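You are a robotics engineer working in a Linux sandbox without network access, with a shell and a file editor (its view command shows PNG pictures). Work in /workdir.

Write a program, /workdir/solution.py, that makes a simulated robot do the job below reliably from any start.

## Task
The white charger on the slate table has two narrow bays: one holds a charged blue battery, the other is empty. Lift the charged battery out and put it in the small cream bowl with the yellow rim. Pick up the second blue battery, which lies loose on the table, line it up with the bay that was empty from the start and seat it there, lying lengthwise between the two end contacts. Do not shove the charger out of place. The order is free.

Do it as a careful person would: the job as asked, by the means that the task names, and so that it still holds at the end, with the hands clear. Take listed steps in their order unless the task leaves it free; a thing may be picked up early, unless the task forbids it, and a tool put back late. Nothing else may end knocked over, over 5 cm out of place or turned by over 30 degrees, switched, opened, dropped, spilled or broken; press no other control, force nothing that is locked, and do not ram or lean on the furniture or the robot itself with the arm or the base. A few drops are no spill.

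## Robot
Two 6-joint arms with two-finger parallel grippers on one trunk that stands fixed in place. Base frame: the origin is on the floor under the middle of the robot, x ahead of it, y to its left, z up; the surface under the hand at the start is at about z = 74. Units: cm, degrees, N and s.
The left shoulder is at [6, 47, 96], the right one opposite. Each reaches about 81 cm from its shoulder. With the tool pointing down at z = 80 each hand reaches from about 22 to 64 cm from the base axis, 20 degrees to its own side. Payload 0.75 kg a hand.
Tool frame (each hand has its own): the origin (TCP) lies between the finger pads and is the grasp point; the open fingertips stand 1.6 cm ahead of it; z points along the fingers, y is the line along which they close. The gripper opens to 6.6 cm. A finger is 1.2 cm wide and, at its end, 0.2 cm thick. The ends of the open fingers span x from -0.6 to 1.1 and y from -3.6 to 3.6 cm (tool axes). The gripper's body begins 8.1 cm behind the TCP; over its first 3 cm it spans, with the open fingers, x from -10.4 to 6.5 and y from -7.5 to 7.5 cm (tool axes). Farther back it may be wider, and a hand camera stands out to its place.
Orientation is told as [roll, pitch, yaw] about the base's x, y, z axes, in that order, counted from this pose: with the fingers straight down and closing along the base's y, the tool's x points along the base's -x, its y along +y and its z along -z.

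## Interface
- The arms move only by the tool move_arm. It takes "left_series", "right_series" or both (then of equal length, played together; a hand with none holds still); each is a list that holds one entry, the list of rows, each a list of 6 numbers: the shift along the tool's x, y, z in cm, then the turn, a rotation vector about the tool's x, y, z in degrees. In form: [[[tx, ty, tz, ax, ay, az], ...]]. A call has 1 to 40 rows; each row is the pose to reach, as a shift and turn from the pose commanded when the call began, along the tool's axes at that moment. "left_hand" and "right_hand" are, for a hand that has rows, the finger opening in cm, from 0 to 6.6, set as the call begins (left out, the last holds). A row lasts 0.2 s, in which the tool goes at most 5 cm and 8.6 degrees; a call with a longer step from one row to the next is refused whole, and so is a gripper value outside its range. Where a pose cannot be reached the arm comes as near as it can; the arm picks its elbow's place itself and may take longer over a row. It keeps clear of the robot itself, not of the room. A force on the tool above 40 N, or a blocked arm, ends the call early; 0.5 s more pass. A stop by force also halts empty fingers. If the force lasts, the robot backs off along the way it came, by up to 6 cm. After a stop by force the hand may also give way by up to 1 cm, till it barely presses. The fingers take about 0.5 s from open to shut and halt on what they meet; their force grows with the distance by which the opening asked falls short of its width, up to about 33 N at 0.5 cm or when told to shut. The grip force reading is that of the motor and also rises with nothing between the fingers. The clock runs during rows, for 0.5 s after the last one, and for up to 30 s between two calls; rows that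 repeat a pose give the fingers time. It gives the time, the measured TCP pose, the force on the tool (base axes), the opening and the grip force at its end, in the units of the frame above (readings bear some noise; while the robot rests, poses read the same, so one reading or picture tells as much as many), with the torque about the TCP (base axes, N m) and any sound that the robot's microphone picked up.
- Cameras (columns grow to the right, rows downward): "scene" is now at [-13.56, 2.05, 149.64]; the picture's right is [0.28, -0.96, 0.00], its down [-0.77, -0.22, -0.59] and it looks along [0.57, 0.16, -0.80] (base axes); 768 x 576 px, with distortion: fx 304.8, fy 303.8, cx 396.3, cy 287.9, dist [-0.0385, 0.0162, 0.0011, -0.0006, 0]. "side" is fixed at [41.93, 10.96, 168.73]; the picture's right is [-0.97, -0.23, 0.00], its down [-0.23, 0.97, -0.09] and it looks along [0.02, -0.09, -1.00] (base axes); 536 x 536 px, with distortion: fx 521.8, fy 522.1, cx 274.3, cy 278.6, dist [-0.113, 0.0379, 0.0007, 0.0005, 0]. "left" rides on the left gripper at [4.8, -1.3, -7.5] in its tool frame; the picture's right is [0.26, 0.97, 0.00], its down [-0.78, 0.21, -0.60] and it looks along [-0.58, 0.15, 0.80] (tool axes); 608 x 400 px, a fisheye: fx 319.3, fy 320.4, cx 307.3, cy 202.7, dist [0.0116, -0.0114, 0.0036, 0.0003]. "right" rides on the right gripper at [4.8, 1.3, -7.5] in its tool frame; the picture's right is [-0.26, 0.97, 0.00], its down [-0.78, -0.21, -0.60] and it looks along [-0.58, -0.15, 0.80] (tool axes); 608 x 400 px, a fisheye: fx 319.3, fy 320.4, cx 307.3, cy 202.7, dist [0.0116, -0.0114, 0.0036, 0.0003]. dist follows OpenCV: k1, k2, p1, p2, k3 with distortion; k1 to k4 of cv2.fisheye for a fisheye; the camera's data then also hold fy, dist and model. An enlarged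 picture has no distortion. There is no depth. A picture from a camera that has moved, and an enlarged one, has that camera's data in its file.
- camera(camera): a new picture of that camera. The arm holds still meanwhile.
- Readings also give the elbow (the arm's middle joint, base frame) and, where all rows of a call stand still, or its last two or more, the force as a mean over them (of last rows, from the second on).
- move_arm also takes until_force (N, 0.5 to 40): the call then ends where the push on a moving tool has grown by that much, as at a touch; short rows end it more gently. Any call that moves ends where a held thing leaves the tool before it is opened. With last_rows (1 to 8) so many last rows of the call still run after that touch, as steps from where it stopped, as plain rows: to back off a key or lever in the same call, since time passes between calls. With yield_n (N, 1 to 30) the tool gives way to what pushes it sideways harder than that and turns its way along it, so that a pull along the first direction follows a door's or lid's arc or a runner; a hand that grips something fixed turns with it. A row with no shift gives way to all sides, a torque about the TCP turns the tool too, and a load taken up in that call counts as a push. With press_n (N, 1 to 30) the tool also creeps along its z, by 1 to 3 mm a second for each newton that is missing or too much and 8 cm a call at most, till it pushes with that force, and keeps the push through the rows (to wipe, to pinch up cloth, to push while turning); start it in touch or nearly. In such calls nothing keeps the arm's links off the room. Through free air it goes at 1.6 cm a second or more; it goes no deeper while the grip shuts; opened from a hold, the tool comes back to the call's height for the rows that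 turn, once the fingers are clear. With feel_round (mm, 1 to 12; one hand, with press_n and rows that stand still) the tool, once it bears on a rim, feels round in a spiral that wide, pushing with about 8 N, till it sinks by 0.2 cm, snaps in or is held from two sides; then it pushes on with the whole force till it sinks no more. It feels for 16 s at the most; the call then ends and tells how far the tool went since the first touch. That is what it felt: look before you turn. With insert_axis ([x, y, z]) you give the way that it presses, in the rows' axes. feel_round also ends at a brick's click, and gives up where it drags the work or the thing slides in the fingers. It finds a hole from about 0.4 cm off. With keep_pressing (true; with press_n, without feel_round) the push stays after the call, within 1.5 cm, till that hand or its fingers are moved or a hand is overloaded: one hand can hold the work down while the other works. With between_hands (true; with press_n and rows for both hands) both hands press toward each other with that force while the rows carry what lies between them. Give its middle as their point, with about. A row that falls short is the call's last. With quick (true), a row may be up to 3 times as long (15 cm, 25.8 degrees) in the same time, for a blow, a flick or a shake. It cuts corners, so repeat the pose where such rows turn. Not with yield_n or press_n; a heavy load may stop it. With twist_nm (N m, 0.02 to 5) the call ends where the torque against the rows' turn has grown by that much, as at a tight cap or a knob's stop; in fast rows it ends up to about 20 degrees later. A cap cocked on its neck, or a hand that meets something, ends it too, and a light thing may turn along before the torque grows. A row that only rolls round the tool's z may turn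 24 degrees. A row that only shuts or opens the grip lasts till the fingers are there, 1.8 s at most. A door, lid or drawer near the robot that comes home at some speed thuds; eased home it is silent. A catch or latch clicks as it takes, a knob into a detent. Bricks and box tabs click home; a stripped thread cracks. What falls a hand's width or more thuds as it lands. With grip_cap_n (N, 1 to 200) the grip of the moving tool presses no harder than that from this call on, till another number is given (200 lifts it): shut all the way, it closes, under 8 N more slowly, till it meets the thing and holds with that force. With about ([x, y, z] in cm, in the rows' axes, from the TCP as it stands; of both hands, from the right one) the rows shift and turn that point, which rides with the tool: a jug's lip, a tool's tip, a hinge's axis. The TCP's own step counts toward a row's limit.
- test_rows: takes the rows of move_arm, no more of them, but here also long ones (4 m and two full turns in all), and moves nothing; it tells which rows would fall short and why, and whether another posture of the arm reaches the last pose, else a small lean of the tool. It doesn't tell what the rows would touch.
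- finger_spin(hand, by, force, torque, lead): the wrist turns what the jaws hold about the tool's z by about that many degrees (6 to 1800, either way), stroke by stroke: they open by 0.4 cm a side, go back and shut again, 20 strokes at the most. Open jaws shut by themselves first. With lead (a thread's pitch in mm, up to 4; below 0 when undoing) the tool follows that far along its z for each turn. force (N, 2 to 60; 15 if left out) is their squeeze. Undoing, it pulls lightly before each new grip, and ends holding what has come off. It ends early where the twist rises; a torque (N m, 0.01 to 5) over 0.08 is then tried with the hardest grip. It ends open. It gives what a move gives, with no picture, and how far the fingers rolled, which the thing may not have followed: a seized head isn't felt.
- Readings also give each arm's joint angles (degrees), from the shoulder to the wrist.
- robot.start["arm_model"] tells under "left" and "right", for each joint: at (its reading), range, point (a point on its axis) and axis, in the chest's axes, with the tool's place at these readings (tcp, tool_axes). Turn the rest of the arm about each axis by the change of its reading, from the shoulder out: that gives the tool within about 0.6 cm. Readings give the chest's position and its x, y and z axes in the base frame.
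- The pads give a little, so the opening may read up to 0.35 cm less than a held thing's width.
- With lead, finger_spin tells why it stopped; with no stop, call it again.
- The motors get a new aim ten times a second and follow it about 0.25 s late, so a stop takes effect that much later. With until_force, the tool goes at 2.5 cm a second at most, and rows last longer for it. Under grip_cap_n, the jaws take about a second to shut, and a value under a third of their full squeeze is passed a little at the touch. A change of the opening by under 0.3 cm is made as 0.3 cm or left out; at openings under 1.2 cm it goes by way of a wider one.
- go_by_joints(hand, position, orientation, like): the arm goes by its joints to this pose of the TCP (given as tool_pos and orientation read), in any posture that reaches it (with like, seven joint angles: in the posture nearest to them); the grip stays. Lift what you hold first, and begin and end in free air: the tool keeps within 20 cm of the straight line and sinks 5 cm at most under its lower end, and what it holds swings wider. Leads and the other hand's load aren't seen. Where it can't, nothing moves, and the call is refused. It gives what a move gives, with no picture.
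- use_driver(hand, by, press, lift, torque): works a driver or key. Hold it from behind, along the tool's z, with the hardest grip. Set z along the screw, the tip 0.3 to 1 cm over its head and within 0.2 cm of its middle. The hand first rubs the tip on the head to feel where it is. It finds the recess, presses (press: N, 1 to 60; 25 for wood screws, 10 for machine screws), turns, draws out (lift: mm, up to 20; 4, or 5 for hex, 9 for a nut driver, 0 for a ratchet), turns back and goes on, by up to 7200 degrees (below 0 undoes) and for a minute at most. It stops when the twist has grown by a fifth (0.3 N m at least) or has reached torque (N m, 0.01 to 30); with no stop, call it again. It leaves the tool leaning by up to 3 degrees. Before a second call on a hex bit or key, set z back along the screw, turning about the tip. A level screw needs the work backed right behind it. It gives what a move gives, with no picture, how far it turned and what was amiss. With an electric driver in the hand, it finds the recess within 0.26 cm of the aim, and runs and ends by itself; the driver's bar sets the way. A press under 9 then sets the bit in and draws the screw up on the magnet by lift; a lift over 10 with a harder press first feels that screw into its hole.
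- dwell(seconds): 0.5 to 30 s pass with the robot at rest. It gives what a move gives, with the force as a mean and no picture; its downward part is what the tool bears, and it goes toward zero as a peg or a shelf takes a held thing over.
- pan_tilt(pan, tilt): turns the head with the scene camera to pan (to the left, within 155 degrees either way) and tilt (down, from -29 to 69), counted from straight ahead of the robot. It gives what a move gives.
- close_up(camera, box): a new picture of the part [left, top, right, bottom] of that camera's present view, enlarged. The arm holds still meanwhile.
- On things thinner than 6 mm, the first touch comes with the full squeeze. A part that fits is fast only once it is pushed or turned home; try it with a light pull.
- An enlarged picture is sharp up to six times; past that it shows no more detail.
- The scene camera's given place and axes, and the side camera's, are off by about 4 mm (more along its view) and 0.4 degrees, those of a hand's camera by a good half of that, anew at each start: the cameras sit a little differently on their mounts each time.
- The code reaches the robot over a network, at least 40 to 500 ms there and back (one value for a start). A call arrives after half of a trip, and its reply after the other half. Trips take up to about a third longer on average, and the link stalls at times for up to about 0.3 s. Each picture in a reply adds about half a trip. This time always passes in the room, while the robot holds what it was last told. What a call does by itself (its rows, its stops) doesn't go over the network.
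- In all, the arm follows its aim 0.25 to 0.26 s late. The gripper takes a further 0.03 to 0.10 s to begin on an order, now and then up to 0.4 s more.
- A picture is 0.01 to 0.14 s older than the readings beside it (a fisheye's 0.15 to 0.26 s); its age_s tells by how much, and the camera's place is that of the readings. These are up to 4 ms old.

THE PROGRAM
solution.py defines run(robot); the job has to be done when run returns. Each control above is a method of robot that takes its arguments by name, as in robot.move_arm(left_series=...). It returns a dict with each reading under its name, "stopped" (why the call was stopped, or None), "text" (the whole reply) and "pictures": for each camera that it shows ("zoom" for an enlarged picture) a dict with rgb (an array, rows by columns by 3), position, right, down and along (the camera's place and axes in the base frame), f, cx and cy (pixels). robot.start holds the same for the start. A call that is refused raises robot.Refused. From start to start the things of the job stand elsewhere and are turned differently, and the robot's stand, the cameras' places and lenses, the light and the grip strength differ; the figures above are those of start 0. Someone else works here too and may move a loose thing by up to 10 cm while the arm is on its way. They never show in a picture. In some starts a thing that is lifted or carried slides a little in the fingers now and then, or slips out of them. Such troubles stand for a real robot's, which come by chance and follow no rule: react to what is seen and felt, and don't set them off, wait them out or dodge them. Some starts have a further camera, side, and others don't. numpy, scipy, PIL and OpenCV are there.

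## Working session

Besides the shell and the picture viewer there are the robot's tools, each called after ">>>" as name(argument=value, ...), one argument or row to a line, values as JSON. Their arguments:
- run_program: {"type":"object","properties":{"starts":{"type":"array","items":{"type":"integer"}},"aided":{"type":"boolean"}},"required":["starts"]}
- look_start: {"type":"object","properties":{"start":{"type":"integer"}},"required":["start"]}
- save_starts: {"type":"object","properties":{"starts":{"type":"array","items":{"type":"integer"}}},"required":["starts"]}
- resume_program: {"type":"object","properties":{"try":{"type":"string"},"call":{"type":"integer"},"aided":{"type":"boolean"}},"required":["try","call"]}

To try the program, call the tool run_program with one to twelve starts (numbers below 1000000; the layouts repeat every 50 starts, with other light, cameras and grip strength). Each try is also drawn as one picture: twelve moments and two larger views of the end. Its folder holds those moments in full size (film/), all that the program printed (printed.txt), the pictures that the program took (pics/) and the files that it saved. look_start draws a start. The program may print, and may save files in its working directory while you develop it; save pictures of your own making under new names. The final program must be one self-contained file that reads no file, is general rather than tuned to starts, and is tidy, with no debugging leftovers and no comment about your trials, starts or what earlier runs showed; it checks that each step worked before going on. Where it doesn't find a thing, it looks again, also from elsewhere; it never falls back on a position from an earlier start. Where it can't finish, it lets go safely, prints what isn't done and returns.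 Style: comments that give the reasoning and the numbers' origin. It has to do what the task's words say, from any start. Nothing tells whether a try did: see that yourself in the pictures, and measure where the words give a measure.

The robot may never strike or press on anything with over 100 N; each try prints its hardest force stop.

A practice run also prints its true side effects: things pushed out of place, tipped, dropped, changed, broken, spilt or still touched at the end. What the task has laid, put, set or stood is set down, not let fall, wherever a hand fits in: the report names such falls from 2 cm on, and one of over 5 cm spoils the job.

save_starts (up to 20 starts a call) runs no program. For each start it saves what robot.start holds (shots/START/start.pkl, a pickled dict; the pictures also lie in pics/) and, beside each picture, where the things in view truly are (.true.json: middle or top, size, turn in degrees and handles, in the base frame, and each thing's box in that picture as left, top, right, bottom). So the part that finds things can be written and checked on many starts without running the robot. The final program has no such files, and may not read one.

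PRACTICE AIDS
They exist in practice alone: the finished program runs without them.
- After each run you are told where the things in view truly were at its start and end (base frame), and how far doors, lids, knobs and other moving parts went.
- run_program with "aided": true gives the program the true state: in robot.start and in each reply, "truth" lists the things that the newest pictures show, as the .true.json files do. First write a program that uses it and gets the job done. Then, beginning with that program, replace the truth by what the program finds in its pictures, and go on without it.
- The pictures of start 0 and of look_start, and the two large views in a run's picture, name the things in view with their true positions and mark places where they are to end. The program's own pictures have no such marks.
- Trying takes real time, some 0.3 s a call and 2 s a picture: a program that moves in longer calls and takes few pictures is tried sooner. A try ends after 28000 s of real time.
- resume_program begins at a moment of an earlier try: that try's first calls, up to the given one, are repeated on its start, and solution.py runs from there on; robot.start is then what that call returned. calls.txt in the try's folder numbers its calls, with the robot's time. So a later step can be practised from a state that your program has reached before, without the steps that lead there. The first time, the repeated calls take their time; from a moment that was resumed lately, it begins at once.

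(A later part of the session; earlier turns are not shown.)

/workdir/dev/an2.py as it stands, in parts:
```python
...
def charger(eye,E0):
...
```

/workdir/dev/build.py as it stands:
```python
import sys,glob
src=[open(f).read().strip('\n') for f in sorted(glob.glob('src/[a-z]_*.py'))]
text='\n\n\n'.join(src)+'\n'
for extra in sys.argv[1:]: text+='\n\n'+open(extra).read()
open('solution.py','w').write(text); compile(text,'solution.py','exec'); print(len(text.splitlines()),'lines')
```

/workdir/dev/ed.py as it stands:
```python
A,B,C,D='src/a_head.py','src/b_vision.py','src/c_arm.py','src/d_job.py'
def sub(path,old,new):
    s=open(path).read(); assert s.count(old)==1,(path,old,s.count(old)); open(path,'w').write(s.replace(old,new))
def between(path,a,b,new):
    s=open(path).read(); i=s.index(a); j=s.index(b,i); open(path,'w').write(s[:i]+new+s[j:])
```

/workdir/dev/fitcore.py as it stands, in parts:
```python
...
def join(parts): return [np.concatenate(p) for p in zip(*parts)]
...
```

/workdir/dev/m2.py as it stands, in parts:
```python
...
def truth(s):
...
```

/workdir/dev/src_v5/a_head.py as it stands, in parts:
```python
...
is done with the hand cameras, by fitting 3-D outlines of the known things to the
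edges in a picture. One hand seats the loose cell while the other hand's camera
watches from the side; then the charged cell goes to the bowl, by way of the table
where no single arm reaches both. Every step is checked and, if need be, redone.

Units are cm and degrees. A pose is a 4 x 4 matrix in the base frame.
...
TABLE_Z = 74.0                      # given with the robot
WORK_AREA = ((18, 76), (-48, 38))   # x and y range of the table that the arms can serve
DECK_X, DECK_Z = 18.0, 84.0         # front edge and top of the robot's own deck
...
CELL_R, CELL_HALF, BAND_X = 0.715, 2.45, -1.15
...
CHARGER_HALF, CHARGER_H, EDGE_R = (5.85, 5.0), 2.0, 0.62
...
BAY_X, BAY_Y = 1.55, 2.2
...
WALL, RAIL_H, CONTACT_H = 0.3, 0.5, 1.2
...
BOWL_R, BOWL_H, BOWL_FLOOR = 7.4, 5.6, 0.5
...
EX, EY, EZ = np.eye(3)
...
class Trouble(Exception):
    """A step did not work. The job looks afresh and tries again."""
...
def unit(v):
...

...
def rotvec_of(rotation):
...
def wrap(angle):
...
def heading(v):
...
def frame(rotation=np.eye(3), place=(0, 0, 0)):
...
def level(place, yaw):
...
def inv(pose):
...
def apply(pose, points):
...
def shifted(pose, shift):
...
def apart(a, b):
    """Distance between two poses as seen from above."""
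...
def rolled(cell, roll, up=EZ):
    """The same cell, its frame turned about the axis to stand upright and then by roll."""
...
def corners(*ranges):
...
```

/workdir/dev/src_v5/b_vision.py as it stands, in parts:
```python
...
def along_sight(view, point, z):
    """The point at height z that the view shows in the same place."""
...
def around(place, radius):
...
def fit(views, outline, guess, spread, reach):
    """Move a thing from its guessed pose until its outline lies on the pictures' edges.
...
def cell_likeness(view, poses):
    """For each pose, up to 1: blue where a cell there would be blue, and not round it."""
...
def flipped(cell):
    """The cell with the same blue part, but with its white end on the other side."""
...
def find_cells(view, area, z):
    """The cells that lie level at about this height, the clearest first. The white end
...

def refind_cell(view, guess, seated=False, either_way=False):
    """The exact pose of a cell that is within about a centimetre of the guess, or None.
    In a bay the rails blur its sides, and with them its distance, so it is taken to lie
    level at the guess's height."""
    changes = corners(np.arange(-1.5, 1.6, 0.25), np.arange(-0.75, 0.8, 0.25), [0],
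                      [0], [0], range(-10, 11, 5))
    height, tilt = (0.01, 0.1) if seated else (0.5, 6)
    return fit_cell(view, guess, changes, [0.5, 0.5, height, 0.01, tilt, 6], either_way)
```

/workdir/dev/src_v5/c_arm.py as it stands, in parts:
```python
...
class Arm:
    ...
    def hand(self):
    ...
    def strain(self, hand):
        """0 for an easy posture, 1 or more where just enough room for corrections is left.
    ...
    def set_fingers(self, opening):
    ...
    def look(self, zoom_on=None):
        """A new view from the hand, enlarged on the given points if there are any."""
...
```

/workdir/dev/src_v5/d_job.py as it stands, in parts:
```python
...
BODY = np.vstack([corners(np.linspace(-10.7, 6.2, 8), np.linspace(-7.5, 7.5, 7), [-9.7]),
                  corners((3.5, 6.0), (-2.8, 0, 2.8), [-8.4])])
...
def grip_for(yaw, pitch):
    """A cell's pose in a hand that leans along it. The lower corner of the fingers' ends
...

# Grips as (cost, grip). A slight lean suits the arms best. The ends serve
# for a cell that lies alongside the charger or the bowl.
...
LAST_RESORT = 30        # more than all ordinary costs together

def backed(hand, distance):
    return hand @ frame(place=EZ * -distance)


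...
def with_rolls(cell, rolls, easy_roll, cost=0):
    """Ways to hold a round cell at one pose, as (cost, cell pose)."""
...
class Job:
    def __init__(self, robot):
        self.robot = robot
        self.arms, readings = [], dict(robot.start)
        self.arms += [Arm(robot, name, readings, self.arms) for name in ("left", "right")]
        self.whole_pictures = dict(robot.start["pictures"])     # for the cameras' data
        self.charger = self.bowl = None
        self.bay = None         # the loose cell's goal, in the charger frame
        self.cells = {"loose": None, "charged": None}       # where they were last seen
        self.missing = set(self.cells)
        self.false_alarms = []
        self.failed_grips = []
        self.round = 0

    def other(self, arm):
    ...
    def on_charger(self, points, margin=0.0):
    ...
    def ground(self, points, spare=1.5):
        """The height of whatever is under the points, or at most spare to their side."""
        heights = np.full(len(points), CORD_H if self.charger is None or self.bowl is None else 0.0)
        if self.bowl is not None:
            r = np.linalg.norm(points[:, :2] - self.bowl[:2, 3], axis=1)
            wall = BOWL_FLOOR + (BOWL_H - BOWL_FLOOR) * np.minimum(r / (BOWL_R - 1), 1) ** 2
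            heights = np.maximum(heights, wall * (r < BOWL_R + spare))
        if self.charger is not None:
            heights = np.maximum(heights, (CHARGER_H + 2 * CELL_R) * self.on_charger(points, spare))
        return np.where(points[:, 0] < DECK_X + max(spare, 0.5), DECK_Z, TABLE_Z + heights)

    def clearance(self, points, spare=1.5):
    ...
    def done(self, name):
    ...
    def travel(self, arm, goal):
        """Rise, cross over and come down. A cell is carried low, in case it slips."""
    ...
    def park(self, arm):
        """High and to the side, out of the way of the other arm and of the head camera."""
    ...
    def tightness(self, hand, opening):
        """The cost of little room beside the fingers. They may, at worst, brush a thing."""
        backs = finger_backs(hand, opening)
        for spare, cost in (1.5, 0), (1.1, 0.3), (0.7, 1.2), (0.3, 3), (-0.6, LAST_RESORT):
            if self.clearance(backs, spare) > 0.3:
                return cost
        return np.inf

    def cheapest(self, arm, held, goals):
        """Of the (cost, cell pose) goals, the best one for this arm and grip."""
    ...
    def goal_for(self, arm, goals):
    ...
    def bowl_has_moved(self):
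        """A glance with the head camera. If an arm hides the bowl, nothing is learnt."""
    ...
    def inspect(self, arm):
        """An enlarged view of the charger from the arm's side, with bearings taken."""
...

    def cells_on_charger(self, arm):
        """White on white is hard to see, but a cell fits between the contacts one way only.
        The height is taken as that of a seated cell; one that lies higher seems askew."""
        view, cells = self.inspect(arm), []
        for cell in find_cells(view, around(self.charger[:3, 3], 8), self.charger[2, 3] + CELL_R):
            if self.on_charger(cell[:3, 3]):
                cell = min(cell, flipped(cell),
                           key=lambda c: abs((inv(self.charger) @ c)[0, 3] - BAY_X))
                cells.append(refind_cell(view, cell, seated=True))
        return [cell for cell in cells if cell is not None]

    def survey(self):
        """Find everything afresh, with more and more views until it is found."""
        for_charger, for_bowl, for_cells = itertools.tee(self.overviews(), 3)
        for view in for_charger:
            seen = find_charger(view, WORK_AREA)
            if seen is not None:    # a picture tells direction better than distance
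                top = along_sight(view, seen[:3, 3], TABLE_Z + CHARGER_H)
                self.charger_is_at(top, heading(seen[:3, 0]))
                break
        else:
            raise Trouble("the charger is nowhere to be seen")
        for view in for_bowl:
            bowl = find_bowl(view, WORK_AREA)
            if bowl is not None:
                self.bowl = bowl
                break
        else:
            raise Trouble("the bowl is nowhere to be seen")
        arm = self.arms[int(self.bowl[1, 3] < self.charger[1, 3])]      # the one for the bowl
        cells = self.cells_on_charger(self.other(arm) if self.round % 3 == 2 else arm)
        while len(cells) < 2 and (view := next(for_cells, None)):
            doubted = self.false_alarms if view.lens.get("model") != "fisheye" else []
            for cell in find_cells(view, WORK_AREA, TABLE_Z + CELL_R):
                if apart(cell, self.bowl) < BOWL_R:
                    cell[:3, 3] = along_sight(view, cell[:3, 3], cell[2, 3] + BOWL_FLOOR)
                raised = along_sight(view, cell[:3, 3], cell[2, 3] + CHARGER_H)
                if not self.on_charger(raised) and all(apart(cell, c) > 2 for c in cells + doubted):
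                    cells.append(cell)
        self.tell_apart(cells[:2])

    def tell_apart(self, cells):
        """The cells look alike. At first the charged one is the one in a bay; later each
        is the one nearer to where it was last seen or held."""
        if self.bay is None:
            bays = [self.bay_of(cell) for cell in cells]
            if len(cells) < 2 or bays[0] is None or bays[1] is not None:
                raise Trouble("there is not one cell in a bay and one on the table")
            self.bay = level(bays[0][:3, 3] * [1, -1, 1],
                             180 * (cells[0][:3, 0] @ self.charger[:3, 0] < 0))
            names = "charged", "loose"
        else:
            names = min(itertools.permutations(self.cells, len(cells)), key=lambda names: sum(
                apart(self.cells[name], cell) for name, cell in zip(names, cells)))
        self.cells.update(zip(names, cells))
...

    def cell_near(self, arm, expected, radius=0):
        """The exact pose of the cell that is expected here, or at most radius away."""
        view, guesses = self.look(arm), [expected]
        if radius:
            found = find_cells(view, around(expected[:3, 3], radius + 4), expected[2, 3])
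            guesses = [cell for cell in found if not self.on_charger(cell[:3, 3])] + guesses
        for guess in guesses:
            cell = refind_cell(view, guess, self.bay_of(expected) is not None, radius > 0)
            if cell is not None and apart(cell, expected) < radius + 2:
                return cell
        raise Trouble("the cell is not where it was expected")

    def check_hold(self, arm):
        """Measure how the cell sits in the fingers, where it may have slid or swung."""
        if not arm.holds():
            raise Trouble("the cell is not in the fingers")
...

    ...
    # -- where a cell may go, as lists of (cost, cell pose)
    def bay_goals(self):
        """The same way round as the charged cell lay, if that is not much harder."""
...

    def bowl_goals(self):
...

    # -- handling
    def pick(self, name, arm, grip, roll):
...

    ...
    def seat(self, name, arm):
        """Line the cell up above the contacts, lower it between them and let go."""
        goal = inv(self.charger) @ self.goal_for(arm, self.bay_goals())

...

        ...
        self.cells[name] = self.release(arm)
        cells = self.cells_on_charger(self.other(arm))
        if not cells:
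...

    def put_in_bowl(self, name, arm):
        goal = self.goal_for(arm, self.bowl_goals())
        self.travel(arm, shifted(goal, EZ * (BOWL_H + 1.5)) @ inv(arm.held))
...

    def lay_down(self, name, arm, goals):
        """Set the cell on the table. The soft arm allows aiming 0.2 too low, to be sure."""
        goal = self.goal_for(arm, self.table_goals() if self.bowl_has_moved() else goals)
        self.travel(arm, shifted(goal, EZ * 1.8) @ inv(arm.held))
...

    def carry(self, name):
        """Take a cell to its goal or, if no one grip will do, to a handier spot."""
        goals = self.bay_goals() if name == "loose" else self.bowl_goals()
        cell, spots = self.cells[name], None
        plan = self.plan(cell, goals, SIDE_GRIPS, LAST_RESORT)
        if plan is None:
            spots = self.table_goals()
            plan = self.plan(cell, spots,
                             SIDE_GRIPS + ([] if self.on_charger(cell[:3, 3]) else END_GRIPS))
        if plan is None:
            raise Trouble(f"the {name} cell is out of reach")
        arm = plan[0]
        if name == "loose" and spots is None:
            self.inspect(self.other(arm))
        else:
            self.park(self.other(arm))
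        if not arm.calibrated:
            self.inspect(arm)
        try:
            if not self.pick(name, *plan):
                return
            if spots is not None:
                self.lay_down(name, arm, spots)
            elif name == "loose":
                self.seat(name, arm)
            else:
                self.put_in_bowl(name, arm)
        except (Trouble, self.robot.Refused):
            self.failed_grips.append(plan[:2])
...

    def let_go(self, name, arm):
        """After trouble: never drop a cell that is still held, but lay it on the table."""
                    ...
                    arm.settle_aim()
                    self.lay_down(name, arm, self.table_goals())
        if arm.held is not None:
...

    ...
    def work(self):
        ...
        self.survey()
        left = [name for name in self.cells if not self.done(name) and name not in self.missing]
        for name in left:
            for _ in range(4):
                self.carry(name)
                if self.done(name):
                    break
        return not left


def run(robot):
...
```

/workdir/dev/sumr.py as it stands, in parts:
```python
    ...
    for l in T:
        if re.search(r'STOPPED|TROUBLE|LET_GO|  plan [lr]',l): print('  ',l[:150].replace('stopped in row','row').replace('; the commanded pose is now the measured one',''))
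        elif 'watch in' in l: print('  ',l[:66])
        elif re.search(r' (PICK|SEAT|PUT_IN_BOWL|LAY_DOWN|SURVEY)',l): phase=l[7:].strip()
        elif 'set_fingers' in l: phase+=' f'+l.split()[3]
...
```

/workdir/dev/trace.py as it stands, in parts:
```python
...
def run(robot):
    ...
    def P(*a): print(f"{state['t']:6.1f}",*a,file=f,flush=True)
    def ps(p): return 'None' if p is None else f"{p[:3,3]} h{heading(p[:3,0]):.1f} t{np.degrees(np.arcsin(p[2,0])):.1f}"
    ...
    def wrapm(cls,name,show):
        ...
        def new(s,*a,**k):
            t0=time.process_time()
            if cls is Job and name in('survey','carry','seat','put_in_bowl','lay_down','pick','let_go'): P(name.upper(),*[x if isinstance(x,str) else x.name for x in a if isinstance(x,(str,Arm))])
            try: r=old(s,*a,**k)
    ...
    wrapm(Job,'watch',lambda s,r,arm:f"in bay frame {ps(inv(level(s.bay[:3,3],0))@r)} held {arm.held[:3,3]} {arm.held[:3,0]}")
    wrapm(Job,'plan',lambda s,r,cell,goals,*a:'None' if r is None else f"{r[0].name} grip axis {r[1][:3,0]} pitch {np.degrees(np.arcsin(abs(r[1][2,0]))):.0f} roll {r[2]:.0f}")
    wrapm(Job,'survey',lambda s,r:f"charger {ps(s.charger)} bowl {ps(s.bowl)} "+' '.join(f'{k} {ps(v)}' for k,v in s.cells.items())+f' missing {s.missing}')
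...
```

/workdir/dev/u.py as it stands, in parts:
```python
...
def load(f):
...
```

View /tmp/a.png

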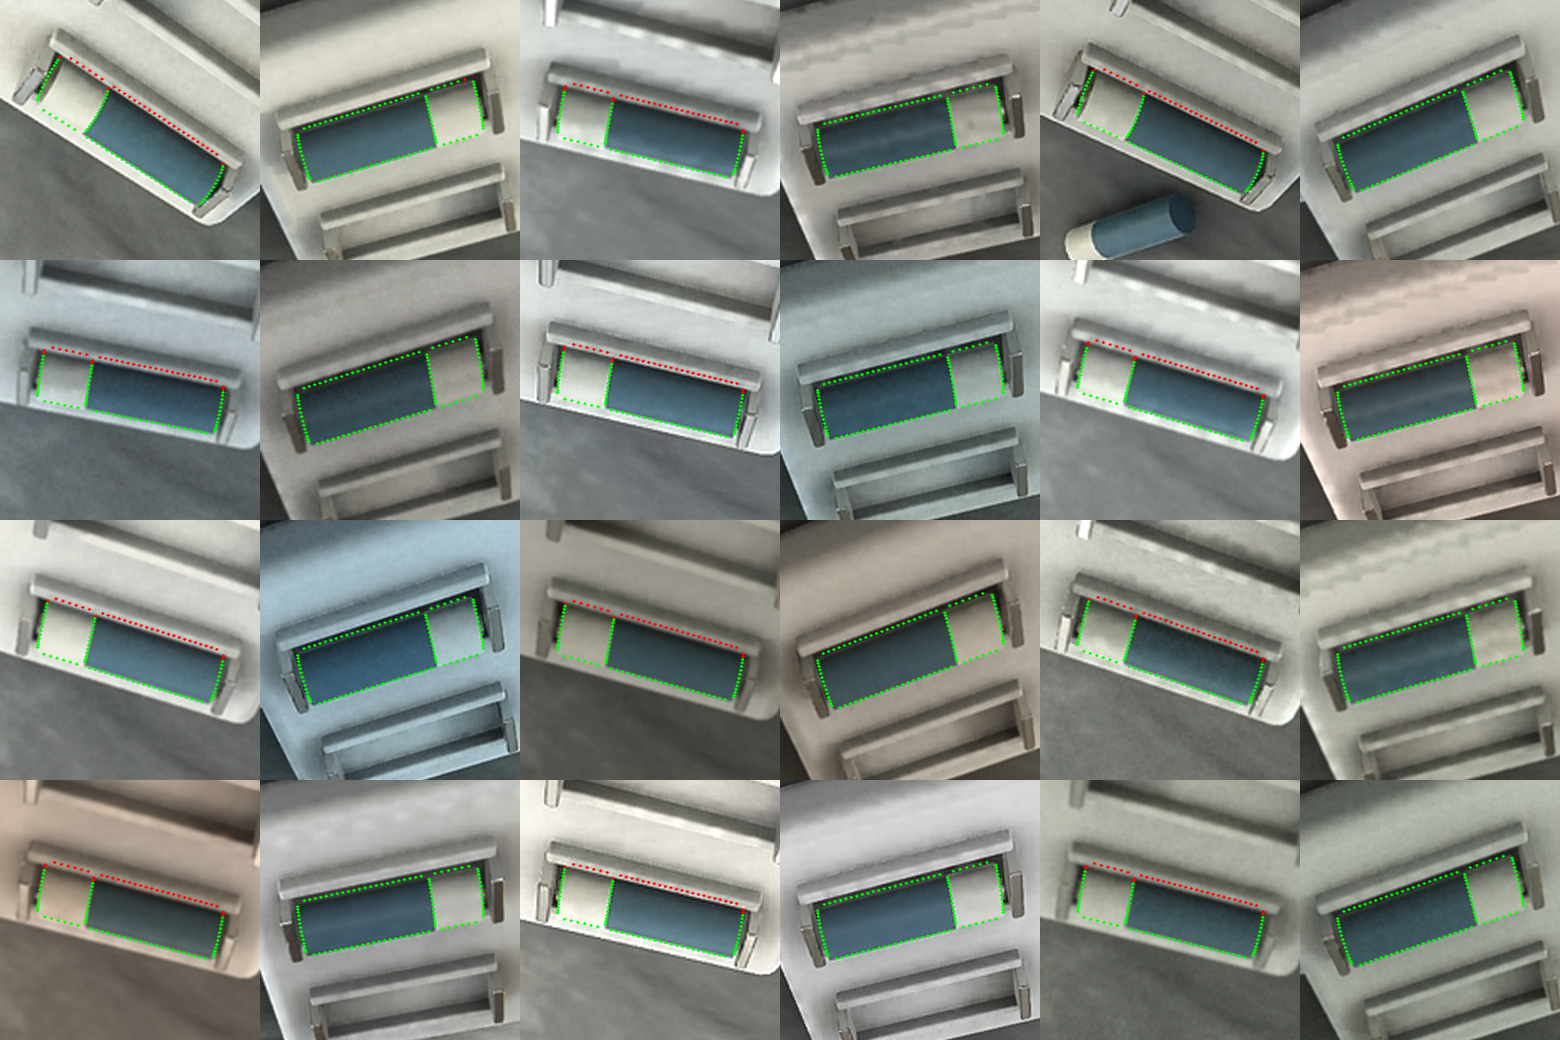

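```bash
cd /workdir && python3 - <<'E'
exec(open('dev/ed.py').read())
sub(A,'''edges in a picture. One hand seats the loose cell while the other hand's camera
watches from the side; then the charged cell goes to the bowl, by way of the table
where no single arm reaches both. Every step is checked and, if need be, redone.
''','''edges in a picture. The charged cell goes to the bowl first, so that two cells never
crowd the charger. Then one hand seats the loose cell while the other hand's camera
watches from the side. Where no one grip suits both ends of a way, the cell is laid
on the table and taken up anew. Every step is checked and, if need be, redone.
''')
sub(B,'''def refind_cell(view, guess, seated=False, either_way=False):
    """The exact pose of a cell that is within about a centimetre of the guess, or None.
    In a bay the rails blur its sides, and with them its distance, so it is taken to lie
    level at the guess's height."""
''','''def refind_cell(view, guess, on_charger=False, either_way=False):
    """The exact pose of a cell that is within about a centimetre of the guess, or None.
    On the charger the rails blur its sides, and with them its distance, so it is taken
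    to have the guess's height and tilt."""
''')
sub(B,"(0.01, 0.1) if seated else","(0.01, 0.1) if on_charger else")
s=open(B).read().rstrip('\n')+'''


def find_cells_in_depth(views, area, heights):
    """The exact poses of cells that two views show, level or not. The ends of a guess
    from one view are slid along its lines of sight until they suit the other view too."""
    fits = []
    for view in views:
        for guess in find_cells(view, area, np.median(heights)):
            tracks = [[along_sight(view, apply(guess, s * CELL_HALF * EX), z) for z in heights]
                      for s in (-1, 1)]
            poses = [rolled(frame(np.outer(unit(b - a), EX), (a + b) / 2), 0)
                     for a, b in itertools.product(*tracks)]
            best = poses[np.argmax(sum(cell_likeness(v, poses) for v in views))]
            fits += [fit(views, cell_outline, start, [0.5, 0.5, 0.5, 0.01, 6, 6], 0.4)
                     for start in (best, flipped(best))]
    cells = []
    for cell, hits, in_sight in sorted(fits, key=lambda result: -result[1]):
        if hits >= max(40, 0.5 * in_sight) and all(apart(cell, other) > 2 for other in cells):
            cells.append(cell)
    return cells
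'''
open(B,'w').write(s)

between(D,'# Grips as (cost, grip)','def backed','''# Grips as (cost, grip). A slight lean suits the arms best; past 30 degrees the hand's camera
# sees the cell almost end on. The ends serve for a cell that lies alongside something.
SIDE_GRIPS = [(((pitch - 10) / 30) ** 2 + 0.4 * max(pitch - 30, 0), grip_for(yaw, pitch))
              for pitch in (*range(5, 46, 5), 0, -10, -20, -30) for yaw in (0, 180)]
END_GRIPS = [(4, grip_for(yaw, 0)) for yaw in (90, -90)]
DETOUR, REVERSED, BRUSHING = 3, 8, 30       # the costs of these three drawbacks


''')
sub(D,'(-0.6, LAST_RESORT)','(-0.6, BRUSHING)')
sub(D,'''        self.cells = {"loose": None, "charged": None}       # where they were last seen
''','''        self.cells = {"charged": None, "loose": None}       # where they were last seen
        self.bystander = None   # the pose of the cell that is not being handled
''')
sub(D,'''        return np.where(points[:, 0] < DECK_X''','''        if self.bystander is not None:
            r = np.linalg.norm(points[:, :2] - self.bystander[:2, 3], axis=1)
            heights = np.maximum(heights, 2 * CELL_R * (r < CELL_HALF + spare))
        return np.where(points[:, 0] < DECK_X''')
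between(D,'    def cells_on_charger','    def survey','''    def cells_on_charger(self):
        """Seen from both sides: a cell that has slipped may lie aslant on rails or
        contacts, or lean from the charger's edge down to the table."""
        views = [self.inspect(arm) for arm in self.arms]
        heights = self.charger[2, 3] + CELL_R + np.r_[-CHARGER_H, -1, 0:CONTACT_H:4j]
        cells = find_cells_in_depth(views, around(self.charger[:3, 3], 9), heights)
        return [cell for cell in cells if cell[2, 3] > TABLE_Z + CELL_R + 0.4]

    def cells_elsewhere(self, view):
        """The cells on the table or in the bowl. From afar, a glint may pass for one."""
        for cell in find_cells(view, WORK_AREA, TABLE_Z + CELL_R):
            if self.on_charger(along_sight(view, cell[:3, 3], cell[2, 3] + CHARGER_H)):
                continue
            if apart(cell, self.bowl) < BOWL_R:
                cell[:3, 3] = along_sight(view, cell[:3, 3], cell[2, 3] + BOWL_FLOOR)
            if view.lens.get("model") == "fisheye":
                if refind_cell(view, cell, either_way=True) is not None:
                    yield cell
            elif all(apart(cell, spot) > 2 for spot in self.false_alarms):
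                yield cell

''')
between(D,"        arm = self.arms[int(self.bowl[1, 3]","    def tell_apart",'''        cells = self.cells_on_charger()
        while len(cells) < 2 and (view := next(for_cells, None)):
            for cell in self.cells_elsewhere(view):
                if all(apart(cell, other) > 3 for other in cells):
                    cells.append(cell)
        self.tell_apart(cells[:2])

''')
between(D,"        view, guesses = self.look(arm), [expected]","    def check_hold",'''        view, guesses = self.look(arm), [expected]
        if radius:
            found = find_cells(view, around(expected[:3, 3], radius + 4), expected[2, 3])
            guesses = [cell for cell in sorted(found, key=lambda cell: apart(cell, expected))
                       if not self.on_charger(cell[:3, 3])
                       and apart(cell, self.bystander) > 2.5] + guesses
        for guess in guesses:
            cell = refind_cell(view, guess, self.on_charger(expected[:3, 3]), radius > 0)
            if cell is not None and apart(cell, expected) < radius + 2:
                return cell
        raise Trouble("the cell is not where it was expected")

''')
between(D,"    def bay_goals","    # -- handling",'''    def final_goals(self, name):
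        """The bowl's middle, or the bay: the same way round as the charged cell lay."""
        if name == "charged":
            place = self.bowl[:3, 3] + EZ * (BOWL_FLOOR + CELL_R)
            return [goal for yaw in range(0, 360, 20)
                    for goal in with_rolls(level(place, yaw), (-15, 0, 15), 20)]
        return [goal for yaw, cost in ((0, 0), (180, REVERSED)) for goal in with_rolls(
            self.charger @ self.bay @ level([0, 0, 0], yaw), range(-20, 21, 5), 10, cost)]

    def table_goals(self, name):
        """Free spots that both arms reach, rated by how well the cell can go on from there."""
        spots = [spot for spot in corners(range(30, 43, 2), range(-14, 15, 2), [TABLE_Z + CELL_R])
                 if self.ground(spot + 5 * unit(corners((-1, 0, 1), (-1, 0, 1), [0]))).max()
                 == TABLE_Z]
        spots.sort(key=lambda spot: max(np.linalg.norm(spot - arm.points[1]) for arm in self.arms))
        final, goals = self.final_goals(name), []
        ways_on = sorted(((cost + self.cheapest(arm, grip, final)[0], arm, grip)
                          for cost, grip in SIDE_GRIPS for arm in self.arms),
                         key=lambda way: way[0])[:10]
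        for spot, yaw in itertools.product(spots[:5], range(0, 360, 30)):
            cell, best = level(spot, yaw), BRUSHING
            for cost, arm, grip in ways_on:
                if cost < best:
                    best = min(best, cost + self.cheapest(arm, grip, self.picks(cell))[0])
            goals += with_rolls(cell, (-10, 0, 10), 15, DETOUR + best)
        return goals

    def picks(self, cell):
        if self.on_charger(cell[:3, 3]):    # rolled, the lower finger meets its rail too soon
            return with_rolls(cell, range(-6, 7, 2), 2.5)
        return with_rolls(cell, range(-25, 26, 5), 12)

    def plan(self, cell, goals, grips):
        """The cost of the best way from the cell to a goal, and its arm, grip and roll."""
        best, picks = (np.inf, None), self.picks(cell)
        for (grip_cost, grip), arm in itertools.product(grips, self.arms):
            cost, pick = self.cheapest(arm, grip, picks)
            cost += grip_cost + 0.5 * sum(arm is a and grip is g for a, g in self.failed_grips)
            if cost < best[0]:
                cost += self.cheapest(arm, grip, goals)[0]
            if cost < best[0]:
                best = cost, (arm, grip, rotvec_of(rolled(cell, 0)[:3, :3].T @ pick[:3, :3])[0])
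        return best

''')
sub(D,"self.goal_for(arm, self.bay_goals())","self.goal_for(arm, self.final_goals(name))")
between(D,"        cells = self.cells_on_charger(self.other(arm))","    def put_in_bowl","\n")
s=open(D).read().replace("self.bowl_goals()","self.final_goals(name)"); open(D,'w').write(s)
sub(D,'''        self.travel(arm, shifted(self.goal_for(arm, self.final_goals(name)), EZ * 0.1) @ inv(arm.held))
''','''        goal = self.goal_for(arm, self.final_goals(name))
        self.travel(arm, shifted(goal, EZ * 0.1) @ inv(arm.held))
''')
sub(D,"self.table_goals() if self.bowl_has_moved()","self.table_goals(name) if self.bowl_has_moved()")
between(D,"    def carry","    def let_go",'''    def carry(self, name):
        """Take a cell to its goal, and return True, or else to a handier spot."""
        cell, spots = self.cells[name], self.table_goals(name)
        grips = SIDE_GRIPS + ([] if self.on_charger(cell[:3, 3]) else END_GRIPS)
        direct = self.plan(cell, self.final_goals(name), SIDE_GRIPS)
        detour = self.plan(cell, spots, grips)
        plan = direct[1] if direct[0] < detour[0] else detour[1]
        if plan is None:
            raise Trouble(f"the {name} cell is out of reach")
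        arm = plan[0]
        if name == "loose" and plan is direct[1]:
            self.inspect(self.other(arm))
        else:
            self.park(self.other(arm))
        try:
            if not self.pick(name, *plan):
                return False
            if plan is detour[1]:
                self.lay_down(name, arm, spots)
                return False
            (self.seat if name == "loose" else self.put_in_bowl)(name, arm)
            return True
        except (Trouble, self.robot.Refused):
            self.failed_grips.append(plan[:2])
            self.let_go(name, arm)
            raise

''')
sub(D,"self.lay_down(name, arm, self.table_goals())","self.lay_down(name, arm, self.table_goals(name))")
between(D,"        left = [name for name in self.cells","\n\ndef run",'''        left = [name for name in self.cells if not self.done(name) and name not in self.missing]
        for name in left:
            self.bystander, = (cell for other, cell in self.cells.items() if other != name)
            if not any(self.carry(name) for _ in range(5)):
                raise Trouble(f"the {name} cell does not get to its goal")
        if self.missing:
            raise Trouble(f"the {min(self.missing)} cell is nowhere to be seen")
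        return not left
''')
t=open('dev/trace.py').read()
t=t.replace("""lambda s,r,cell,goals,*a:'None' if r is None else f"{r[0].name} grip axis {r[1][:3,0]} pitch {np.degrees(np.arcsin(abs(r[1][2,0]))):.0f} roll {r[2]:.0f}")""",
"""lambda s,r,cell,goals,*a:'None' if r[1] is None else f"cost {r[0]:.1f} {r[1][0].name} grip axis {r[1][1][:3,0]} pitch {np.degrees(np.arcsin(abs(r[1][1][2,0]))):.0f} roll {r[1][2]:.0f}")""")
t=t.replace("""P(name.upper(),*[x if isinstance(x,str) else x.name for x in a if isinstance(x,(str,Arm))])""","""P(name.upper(),*[x if isinstance(x,str) else x.name for x in a if isinstance(x,(str,Arm))],*([f"{a[2][:3,0]} pitch {np.degrees(np.arcsin(abs(a[2][2,0]))):.0f} roll {a[3]:.0f} at {ps(s.cells[a[0]])}"] if name=='pick' else []))""")
open('dev/trace.py','w').write(t)
t=open('dev/sumr.py').read().replace("STOPPED|TROUBLE|LET_GO|  plan [lr]","STOPPED|TROUBLE|LET_GO|DROP").replace("""phase=l[7:].strip()""","""phase=' '.join(l[7:].split()[:3]); 'PICK' in l and print('  ',l[:130])""")
open('dev/sumr.py','w').write(t)
E
cat > dev/t_plan.py <<'E'
import sys,pickle,time; sys.path.insert(0,'dev')
import glob
exec('\n'.join(open(f).read() for f in sorted(glob.glob('src/[a-z]_*.py'))))
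from m2 import truth
np.set_printoptions(precision=1,suppress=True,linewidth=200)
class Rb: pass
def setup(s):
    d=pickle.load(open(f'shots/{s}/start.pkl','rb')); T=truth(s); r=Rb(); r.start=d; job=Job(r)
    ch=[t for t in T if t['name']=='cell charger'][0]['centre']; bo=[t for t in T if 'bowl' in t['name']][0]['centre']; ce=[t for t in T if t['name'].startswith('rech') and t['centre'][2]<75][0]
    job.charger=level([*ch[:2],76],0); job.bowl=level([*bo[:2],74],0); job.bay=level([BAY_X,BAY_Y,CELL_R],0)
    job.cells=dict(charged=job.charger@level([BAY_X,-BAY_Y,CELL_R],0),loose=level(ce['centre'],ce['yaw']+90)); return job
def legs(job,name):
    out=[]; job.bystander,=(c for o,c in job.cells.items() if o!=name)
    for _ in range(5):
        t0=time.time(); cell,spots=job.cells[name],job.table_goals(name); fin=job.final_goals(name)
        d=job.plan(cell,fin,SIDE_GRIPS); e=job.plan(cell,spots,SIDE_GRIPS+([] if job.on_charger(cell[:3,3]) else END_GRIPS))
        c,p=d if d[0]<e[0] else e
        if p is None: return out+['NONE']
        arm,grip,roll=p; g=job.cheapest(arm,grip,fin if p is d[1] else spots)[1]; job.cells[name]=g
        out.append(f"{arm.name[0]} {'END ' if abs(grip[1,0])>.7 else ''}p{np.degrees(np.arcsin(grip[2,0]*-np.sign(grip[0,0]))):.0f} r{roll:.0f}>{g[:2,3].round().astype(int)} h{heading(g[:3,0]):.0f} r{np.degrees(np.arcsin(g[2,1])):.0f} c{c:.1f}/{d[0]:.1f} {time.time()-t0:.0f}s")
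        if p is d[1]: return out
    return out+['LOOP']
if __name__=='__main__':
    for s in map(int,sys.argv[1:]):
        job=setup(s); print(s,job.charger[:2,3],' , '.join(legs(job,'charged')),' ## ',' , '.join(legs(job,'loose')),flush=True)
E
(python3 dev/t_plan.py $(seq 0 19) > /tmp/p1.txt 2>&1 &) ; python3 dev/t_plan.py $(seq 20 39) > /tmp/p2.txt 2>&1; sleep 20; cat /tmp/p1.txt /tmp/p2.txt | cut -c1-220
```

```text
0 [49.7  0. ] r p30 r2>[30  0] h0 r0 c5.4/inf 2s , l p5 r0>[49 21] h0 r0 c0.0/0.0 2s  ##  r p10 r5>[30  0] h-150 r0 c4.4/8.7 3s , l p30 r0>[51  2] h0 r-5 c1.3/1.3 3s
1 [44.6 -5. ] r p10 r0>[30  0] h0 r0 c3.1/inf 3s , l p5 r0>[36 14] h0 r0 c0.0/0.0 3s  ##  r p20 r-5>[46 -3] h0 r5 c2.0/2.0 4s
2 [54.6 -5. ] r p30 r0>[30 -4] h120 r0 c4.9/11.2 6s , l p10 r0>[38 10] h20 r0 c0.2/0.2 6s  ##  r p30 r0>[56 -3] h0 r15 c3.7/3.7 2s
3 [ 44.7 -10. ] r p15 r0>[27  8] h100 r0 c0.4/0.4 6s  ##  r p10 r0>[46 -8] h0 r0 c0.1/0.1 3s
4 [49.7  0. ] r p30 r2>[30  0] h0 r0 c5.4/inf 2s , l p5 r0>[34 24] h-140 r0 c0.0/0.0 3s  ##  r p5 r0>[30  0] h0 r0 c4.3/4.6 3s , l p30 r0>[51  2] h0 r-5 c1.2/1.2 3s
5 [44.7 -5. ] r p15 r0>[30  0] h0 r0 c3.1/inf 2s , l p5 r0>[49 12] h-40 r0 c0.0/0.0 2s  ##  r p20 r-5>[32 -2] h-30 r0 c3.9/4.3 3s , r p25 r0>[46 -3] h0 r0 c0.3/0.3 3s
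6 [ 49.6 -10. ] r p15 r0>[30  0] h0 r0 c3.1/inf 2s , l p5 r0>[44 15] h0 r0 c0.0/0.0 2s  ##  r p10 r0>[30  0] h150 r0 c3.2/6.0 3s , r p25 r0>[51 -8] h0 r0 c0.2/0.2 3s
7 [44.6 -5. ] r p15 r0>[30  0] h0 r0 c3.1/inf 2s , l p5 r0>[40 20] h0 r0 c0.0/0.0 2s  ##  r p20 r-5>[46 -3] h0 r5 c0.9/0.9 3s
8 [ 49.6 -10. ] r p15 r0>[32  0] h30 r0 c3.5/inf 2s , l p15 r0>[54 12] h140 r0 c0.4/0.4 3s  ##  r p15 r0>[51 -8] h0 r5 c0.9/0.9 3s
9 [49.7 -5. ] r p25 r0>[30  0] h0 r0 c3.3/inf 2s , l p5 r0>[38 22] h40 r0 c0.0/0.0 2s  ##  r p30 r0>[51 -3] h0 r5 c1.1/1.1 3s
10 [49.6 -5. ] r p25 r0>[30  0] h0 r0 c3.3/inf 2s , l p5 r0>[39 16] h0 r0 c0.0/0.0 2s  ##  r p30 r5>[51 -3] h0 r5 c1.4/1.4 3s
11 [44.6 -5. ] r p15 r0>[30  0] h0 r0 c3.1/inf 2s , l p5 r0>[45 17] h0 r0 c0.0/0.0 2s  ##  r p15 r0>[46 -3] h0 r5 c0.6/0.6 3s
12 [ 44.7 -10. ] r p10 r0>[30  0] h0 r0 c3.1/inf 2s , l p5 r0>[49 11] h-40 r0 c0.1/0.1 2s  ##  r p10 r0>[46 -8] h0 r0 c0.0/0.0 2s
13 [44.6 -5. ] r p10 r0>[30 -4] h-30 r0 c3.2/3.8 5s , l p10 r0>[34 11] h0 r0 c0.2/0.2 5s  ##  r p-0 r0>[30 -4] h120 r0 c3.4/4.0 3s , r p25 r0>[46 -3] h0 r0 c0.3/0.3 3s
14 [49.7  0. ] r p30 r2>[30  0] h0 r0 c5.4/inf 2s , l p5 r0>[37 19] h40 r0 c0.0/0.0 2s  ##  r p15 r-10>[30 -2] h0 r0 c5.0/12.2 3s , l p30 r0>[51  2] h0 r-5 c1.2/1.2 3s
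15 [44.6 -5. ] r p10 r0>[30  0] h0 r0 c3.1/inf 2s , l p5 r0>[37 17] h20 r0 c0.0/0.0 2s  ##  r p25 r0>[46 -3] h0 r0 c0.4/0.4 3s
16 [ 44.6 -10. ] r p10 r0>[30  0] h0 r0 c3.0/inf 2s , l p5 r0>[45 14] h0 r0 c0.0/0.0 2s  ##  r p10 r0>[46 -8] h0 r0 c0.0/0.0 3s
17 [49.6 -5. ] r p25 r0>[30  0] h0 r0 c3.3/inf 2s , l p5 r0>[39 22] h40 r0 c0.0/0.0 2s  ##  r p30 r-10>[51 -3] h0 r5 c3.0/3.0 3s
18 [49.7  0. ] r p30 r2>[30  0] h0 r0 c5.3/inf 2s , l p5 r0>[46 21] h0 r0 c0.0/0.0 2s  ##  r p10 r0>[30  0] h-150 r0 c4.2/13.3 3s , l p30 r0>[51  2] h0 r-5 c1.2/1.2 3s
20 [44.7 -5. ] r p15 r0>[30  0] h0 r0 c3.1/inf 2s , l p5 r0>[46 12] h0 r0 c0.0/0.0 3s  ##  r p20 r5>[46 -3] h0 r5 c1.3/1.3 4s
21 [49.6 -5. ] r p25 r0>[30  0] h0 r0 c3.3/inf 2s , l p5 r0>[43 17] h0 r0 c0.0/0.0 2s  ##  r p20 r0>[30 -2] h0 r0 c4.2/9.5 4s , r p30 r0>[51 -3] h0 r5 c0.9/0.9 4s
22 [44.6 -5. ] r p10 r0>[30  0] h0 r0 c3.1/inf 2s , l p5 r0>[43 10] h0 r0 c0.0/0.0 2s  ##  r p25 r0>[46 -3] h0 r0 c0.4/0.4 3s
23 [44.6 -5. ] r p10 r0>[30  0] h0 r0 c3.1/inf 2s , l p5 r0>[36 18] h40 r0 c0.0/0.0 2s  ##  r p25 r0>[46 -3] h0 r0 c0.3/0.3 3s
24 [49.7 -5. ] r p25 r0>[30  0] h0 r0 c3.3/inf 2s , l p5 r0>[36 19] h40 r0 c0.0/0.0 2s  ##  r p30 r5>[51 -3] h0 r5 c1.3/1.3 3s
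25 [49.7  0. ] r p30 r2>[30  0] h0 r0 c5.4/inf 2s , l p5 r0>[45 20] h0 r0 c0.0/0.0 2s  ##  r p5 r0>[30  0] h0 r0 c4.3/5.3 4s , l p30 r0>[51  2] h0 r-5 c1.2/1.2 3s
26 [44.7 -5. ] r p15 r0>[30  0] h0 r0 c3.1/inf 2s , l p5 r0>[34 21] h60 r0 c0.0/0.0 2s  ##  r p25 r-5>[46 -3] h0 r0 c0.9/0.9 3s
27 [44.6 -5. ] r p10 r0>[30  0] h0 r0 c3.1/inf 2s , l p5 r0>[43 16] h0 r0 c0.0/0.0 2s  ##  r p15 r-5>[46 -3] h0 r5 c2.1/2.1 3s
28 [49.6 -5. ] r p25 r0>[30  0] h0 r0 c3.3/inf 2s , l p5 r0>[41 22] h20 r0 c0.0/0.0 2s  ##  r p30 r-5>[51 -3] h0 r5 c1.4/1.4 3s
29 [44.6 -5. ] r p10 r0>[30  0] h0 r0 c3.1/inf 2s , l p5 r0>[35 19] h40 r0 c0.0/0.0 2s  ##  r p25 r-5>[46 -3] h0 r0 c1.4/1.4 3s
30 [49.6 -5. ] r p25 r0>[30  0] h0 r0 c3.3/inf 2s , l p5 r0>[40 23] h40 r0 c0.0/0.0 2s  ##  r p30 r0>[51 -3] h0 r5 c1.0/1.0 3s
31 [44.6 -5. ] r p15 r0>[30  0] h0 r0 c3.1/inf 2s , l p5 r0>[44 10] h0 r0 c0.0/0.0 2s  ##  r p25 r0>[46 -3] h0 r0 c0.3/0.3 3s
32 [ 44.6 -10. ] r p10 r0>[30  0] h0 r0 c3.0/inf 2s , l p5 r0>[43 17] h0 r0 c0.0/0.0 2s  ##  r p10 r-10>[46 -8] h0 r0 c2.0/2.0 3s
33 [44.6 -5. ] r p10 r0>[30  0] h0 r0 c3.1/inf 2s , l p5 r0>[40 21] h20 r0 c0.0/0.0 2s  ##  r p20 r15>[46 -3] h0 r5 c3.3/3.3 3s
34 [44.7  0. ] r p25 r0>[30  0] h0 r0 c3.4/8.9 2s , l p5 r0>[47 20] h0 r0 c0.0/0.0 2s  ##  r p30 r0>[46  2] h0 r10 c2.1/2.1 3s
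35 [ 49.6 -10. ] r p15 r0>[30  0] h120 r0 c3.2/inf 2s , l p10 r0>[54 15] h140 r0 c0.2/0.2 2s  ##  r p15 r5>[51 -8] h0 r5 c0.9/0.9 3s
36 [49.7  0. ] r p30 r2>[30  0] h0 r0 c5.4/inf 2s , l p5 r0>[35 16] h20 r0 c0.0/0.0 2s  ##  r p-0 r0>[32  0] h0 r0 c4.8/6.1 3s , l p30 r0>[51  2] h0 r-5 c1.7/1.7 3s
37 [44.6 -5. ] r p10 r0>[30  0] h0 r0 c3.1/inf 2s , l p5 r0>[44 21] h0 r0 c0.0/0.0 2s  ##  r p20 r0>[46 -3] h0 r5 c0.7/0.7 3s
38 [ 49.6 -10. ] r p15 r0>[35  5] h60 r0 c0.4/0.4 5s  ##  r p20 r-5>[51 -8] h0 r0 c1.4/1.4 3s
39 [44.6 -5. ] r p10 r0>[30 -2] h-30 r0 c3.1/6.6 4s , l p5 r0>[33 12] h0 r0 c0.0/0.0 4s  ##  r p25 r5>[46 -3] h0 r0 c1.7/1.7 3s
```

```bash
cd /workdir && cat > dev/drop.py <<'E'
# ---- development only: drop cells on purpose, to practise recovery ----
_pick=Job.pick; _drops={'charged':2,'loose':2}
def pick(job,name,arm,grip,roll):
    ok=_pick(job,name,arm,grip,roll)
    if not hasattr(job,'rng'): job.rng=np.random.default_rng(int(abs(np.sum(job.robot.start['left_tool_pos'])*1000)))
    if ok and _drops[name]:
        for _ in range(40):
            r=job.rng; cell=arm.hand@arm.held
            p=apply(job.charger,[r.uniform(-5,4.5),r.uniform(-5.5,4),r.uniform(3.5,4.5)])
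            yaw=min((0,180),key=lambda y:abs(wrap(y-heading(cell[:3,0]))))+r.normal(0,25)
            goal=rolled(level(p,yaw),r.uniform(-10,10))@inv(arm.held)
            if arm.strain(goal)<4 and job.clearance(apply(goal,BODY))>1:
                _drops[name]-=1; job.travel(arm,goal); arm.set_fingers(2.4); job.robot.dwell(seconds=1)
                raise Trouble(f'DROP of {name} at {apply(inv(job.charger),p).round(1)} yaw {yaw:.0f}')
    return ok
Job.pick=pick
E
python3 dev/build.py dev/trace.py dev/drop.py; cat /tmp/p1.txt | tail -1 | cut -c1-200
```

```text
1578 lines
19 [44.6 -5. ] r p10 r0>[30  0] h0 r0 c3.1/inf 2s , l p5 r0>[38 22] h60 r0 c0.0/0.0 2s  ##  r p15 r5>[46 -3] h0 r5 c0.9/0.9 3s
```

>>> run_program(
  starts=[51,86,59,53],
  aided=true,
)

```text
start 51: the program ran to its end; ended at 1540 s after 601 calls; force stops 0; side effects: none; picture: runs/019_start51/film.png
truly, at the start (base frame, cm): rechargeable cell middle [46.2, -7.1, 76.7], turned -90.0 degrees; small mixing bowl middle [35.8, 13.7, 76.8], turned 170.0 degrees; rechargeable cell middle [39.6, -27.8, 74.7], turned 141.0 degrees; left charger bay top [46.2, -2.8, 76.0], turned -90.0 degrees; cell charger middle [44.6, -5.0, 75.6], turned -90.0 degrees; cell charger cord middle [57.6, -3.4, 77.2]; cell charger plug middle [68.0, -5.0, 76.1], turned -90.0 degrees
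truly, at the end (base frame, cm): rechargeable cell middle [35.8, 13.3, 75.2], turned -70.0 degrees; small mixing bowl middle [35.8, 13.7, 76.8], turned 170.0 degrees; rechargeable cell middle [7.4, -18.1, 5.3], turned 59.0 degrees; left charger bay top [47.7, -0.2, 76.0], turned -99.0 degrees
Looking again: DROP of charged at [-1.60  3.10  3.60] yaw 34.
Looking again: DROP of charged at [-1.90 -1.20  3.50] yaw -36.
Looking again: DROP of loose at [-0.10 -0.50  4.00] yaw 167.
Looking again: the fingers did not shut on the cell.
Looking again: the fingers did not shut on the cell.
Looking again: the fingers did not shut on the cell.
Looking again: the fingers did not shut on the cell.
Looking again: the fingers did not shut on the cell.
Looking again: the fingers did not shut on the cell.
Looking again: the fingers did not shut on the cell.
Looking again: the fingers did not shut on the cell.
Looking again: the loose cell is nowhere to be seen.
NOT DONE: the loose cell seated in the empty bay.
Done: the charged cell in the bowl.

start 86: the program ran to its end; ended at 484 s after 220 calls; force stops 0; side effects: none; picture: runs/019_start86/film.png
truly, at the start (base frame, cm): rechargeable cell middle [51.3, -2.1, 76.7], turned -90.0 degrees; small mixing bowl middle [35.2, 16.3, 76.8], turned 180.0 degrees; rechargeable cell middle [34.9, -20.1, 74.7], turned 154.0 degrees; left charger bay top [51.2, 2.2, 76.0], turned -90.0 degrees; cell charger middle [49.7, 0.0, 75.6], turned -90.0 degrees; cell charger cord middle [62.6, 1.5, 77.2]
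truly, at the end (base frame, cm): rechargeable cell middle [35.3, 16.4, 75.2], turned -69.0 degrees; small mixing bowl middle [35.2, 16.3, 76.8], turned 180.0 degrees; rechargeable cell middle [51.3, 2.2, 76.7], turned -90.0 degrees; left charger bay top [51.2, 2.2, 76.0], turned -90.0 degrees
Looking again: DROP of charged at [-2.00 -4.70  4.20] yaw 24.
Looking again: DROP of charged at [-4.40 -3.30  4.20] yaw 174.
Looking again: DROP of loose at [-0.40 -4.80  4.10] yaw 199.
Looking again: DROP of loose at [-2.80 -5.50  3.80] yaw 130.
Done: the loose cell seated in the empty bay.
Done: the charged cell in the bowl.

start 59: the program ran to its end; ended at 510 s after 159 calls; force stops 0; side effects: none; picture: runs/019_start59/film.png
truly, at the start (base frame, cm): rechargeable cell middle [51.2, -7.1, 76.7], turned -90.0 degrees; small mixing bowl middle [37.8, 21.7, 76.8], turned -127.0 degrees; rechargeable cell middle [47.8, -29.8, 74.7], turned -18.0 degrees; left charger bay top [51.2, -2.8, 76.0], turned -90.0 degrees; cell charger middle [49.6, -5.0, 75.6], turned -90.0 degrees; cell charger cord middle [62.6, -3.5, 77.2]; cell charger plug middle [73.0, -5.0, 76.1], turned -90.0 degrees
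truly, at the end (base frame, cm): rechargeable cell middle [37.7, 21.6, 75.2], turned -49.0 degrees; small mixing bowl middle [37.8, 21.7, 76.8], turned -127.0 degrees; rechargeable cell middle [18.2, 29.2, 74.7], turned 125.0 degrees; left charger bay top [51.2, -2.8, 76.0], turned -90.0 degrees
Looking again: DROP of charged at [ 3.30  2.50  3.50] yaw -5.
Looking again: DROP of loose at [-3.20 -3.40  4.00] yaw 34.
Looking again: the loose cell is out of reach.
Looking again: the loose cell is out of reach.
Looking again: the loose cell is out of reach.
Looking again: the loose cell is out of reach.
Looking again: the loose cell is out of reach.
Looking again: the loose cell is out of reach.
Looking again: the loose cell is out of reach.
Looking again: the loose cell is out of reach.
Looking again: the loose cell is out of reach.
Looking again: the loose cell is out of reach.
NOT DONE: the loose cell seated in the empty bay.
Done: the charged cell in the bowl.

start 53: the program ran to its end; ended at 1018 s after 370 calls; force stops 0; side effects: cell on the floor; picture: runs/019_start53/film.png
truly, at the start (base frame, cm): rechargeable cell middle [46.2, -12.1, 76.7], turned -90.0 degrees; small mixing bowl middle [27.2, 7.5, 76.8], turned -84.0 degrees; rechargeable cell middle [32.0, -28.8, 74.7], turned 44.0 degrees; left charger bay top [46.2, -7.8, 76.0], turned -90.0 degrees; cell charger middle [44.6, -10.0, 75.6], turned -90.0 degrees; cell charger cord middle [57.6, -8.4, 77.2]
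truly, at the end (base frame, cm): rechargeable cell middle [27.0, 7.7, 75.2], turned -170.0 degrees; small mixing bowl middle [27.2, 7.5, 76.8], turned -84.0 degrees; rechargeable cell middle [44.3, -62.5, 0.7], turned 77.0 degrees; left charger bay top [46.4, -7.5, 76.0], turned -92.0 degrees; cell charger middle [44.8, -9.6, 75.6], turned -92.0 degrees
Looking again: DROP of charged at [ 0.60 -2.00  4.10] yaw -9.
Looking again: DROP of charged at [-1.30 -4.00  3.80] yaw -0.
Looking again: the fingers did not shut on the cell.
Looking again: DROP of loose at [ 1.40 -0.40  3.80] yaw 200.
Looking again: DROP of loose at [ 1.60 -3.20  3.50] yaw 184.
Looking again: the loose cell is nowhere to be seen.
Looking again: the loose cell is nowhere to be seen.
Looking again: the loose cell is nowhere to be seen.
Looking again: the loose cell is nowhere to be seen.
Looking again: the loose cell is nowhere to be seen.
Looking again: the loose cell is nowhere to be seen.
Looking again: the loose cell is nowhere to be seen.
NOT DONE: the loose cell seated in the empty bay.
Done: the charged cell in the bowl.
```

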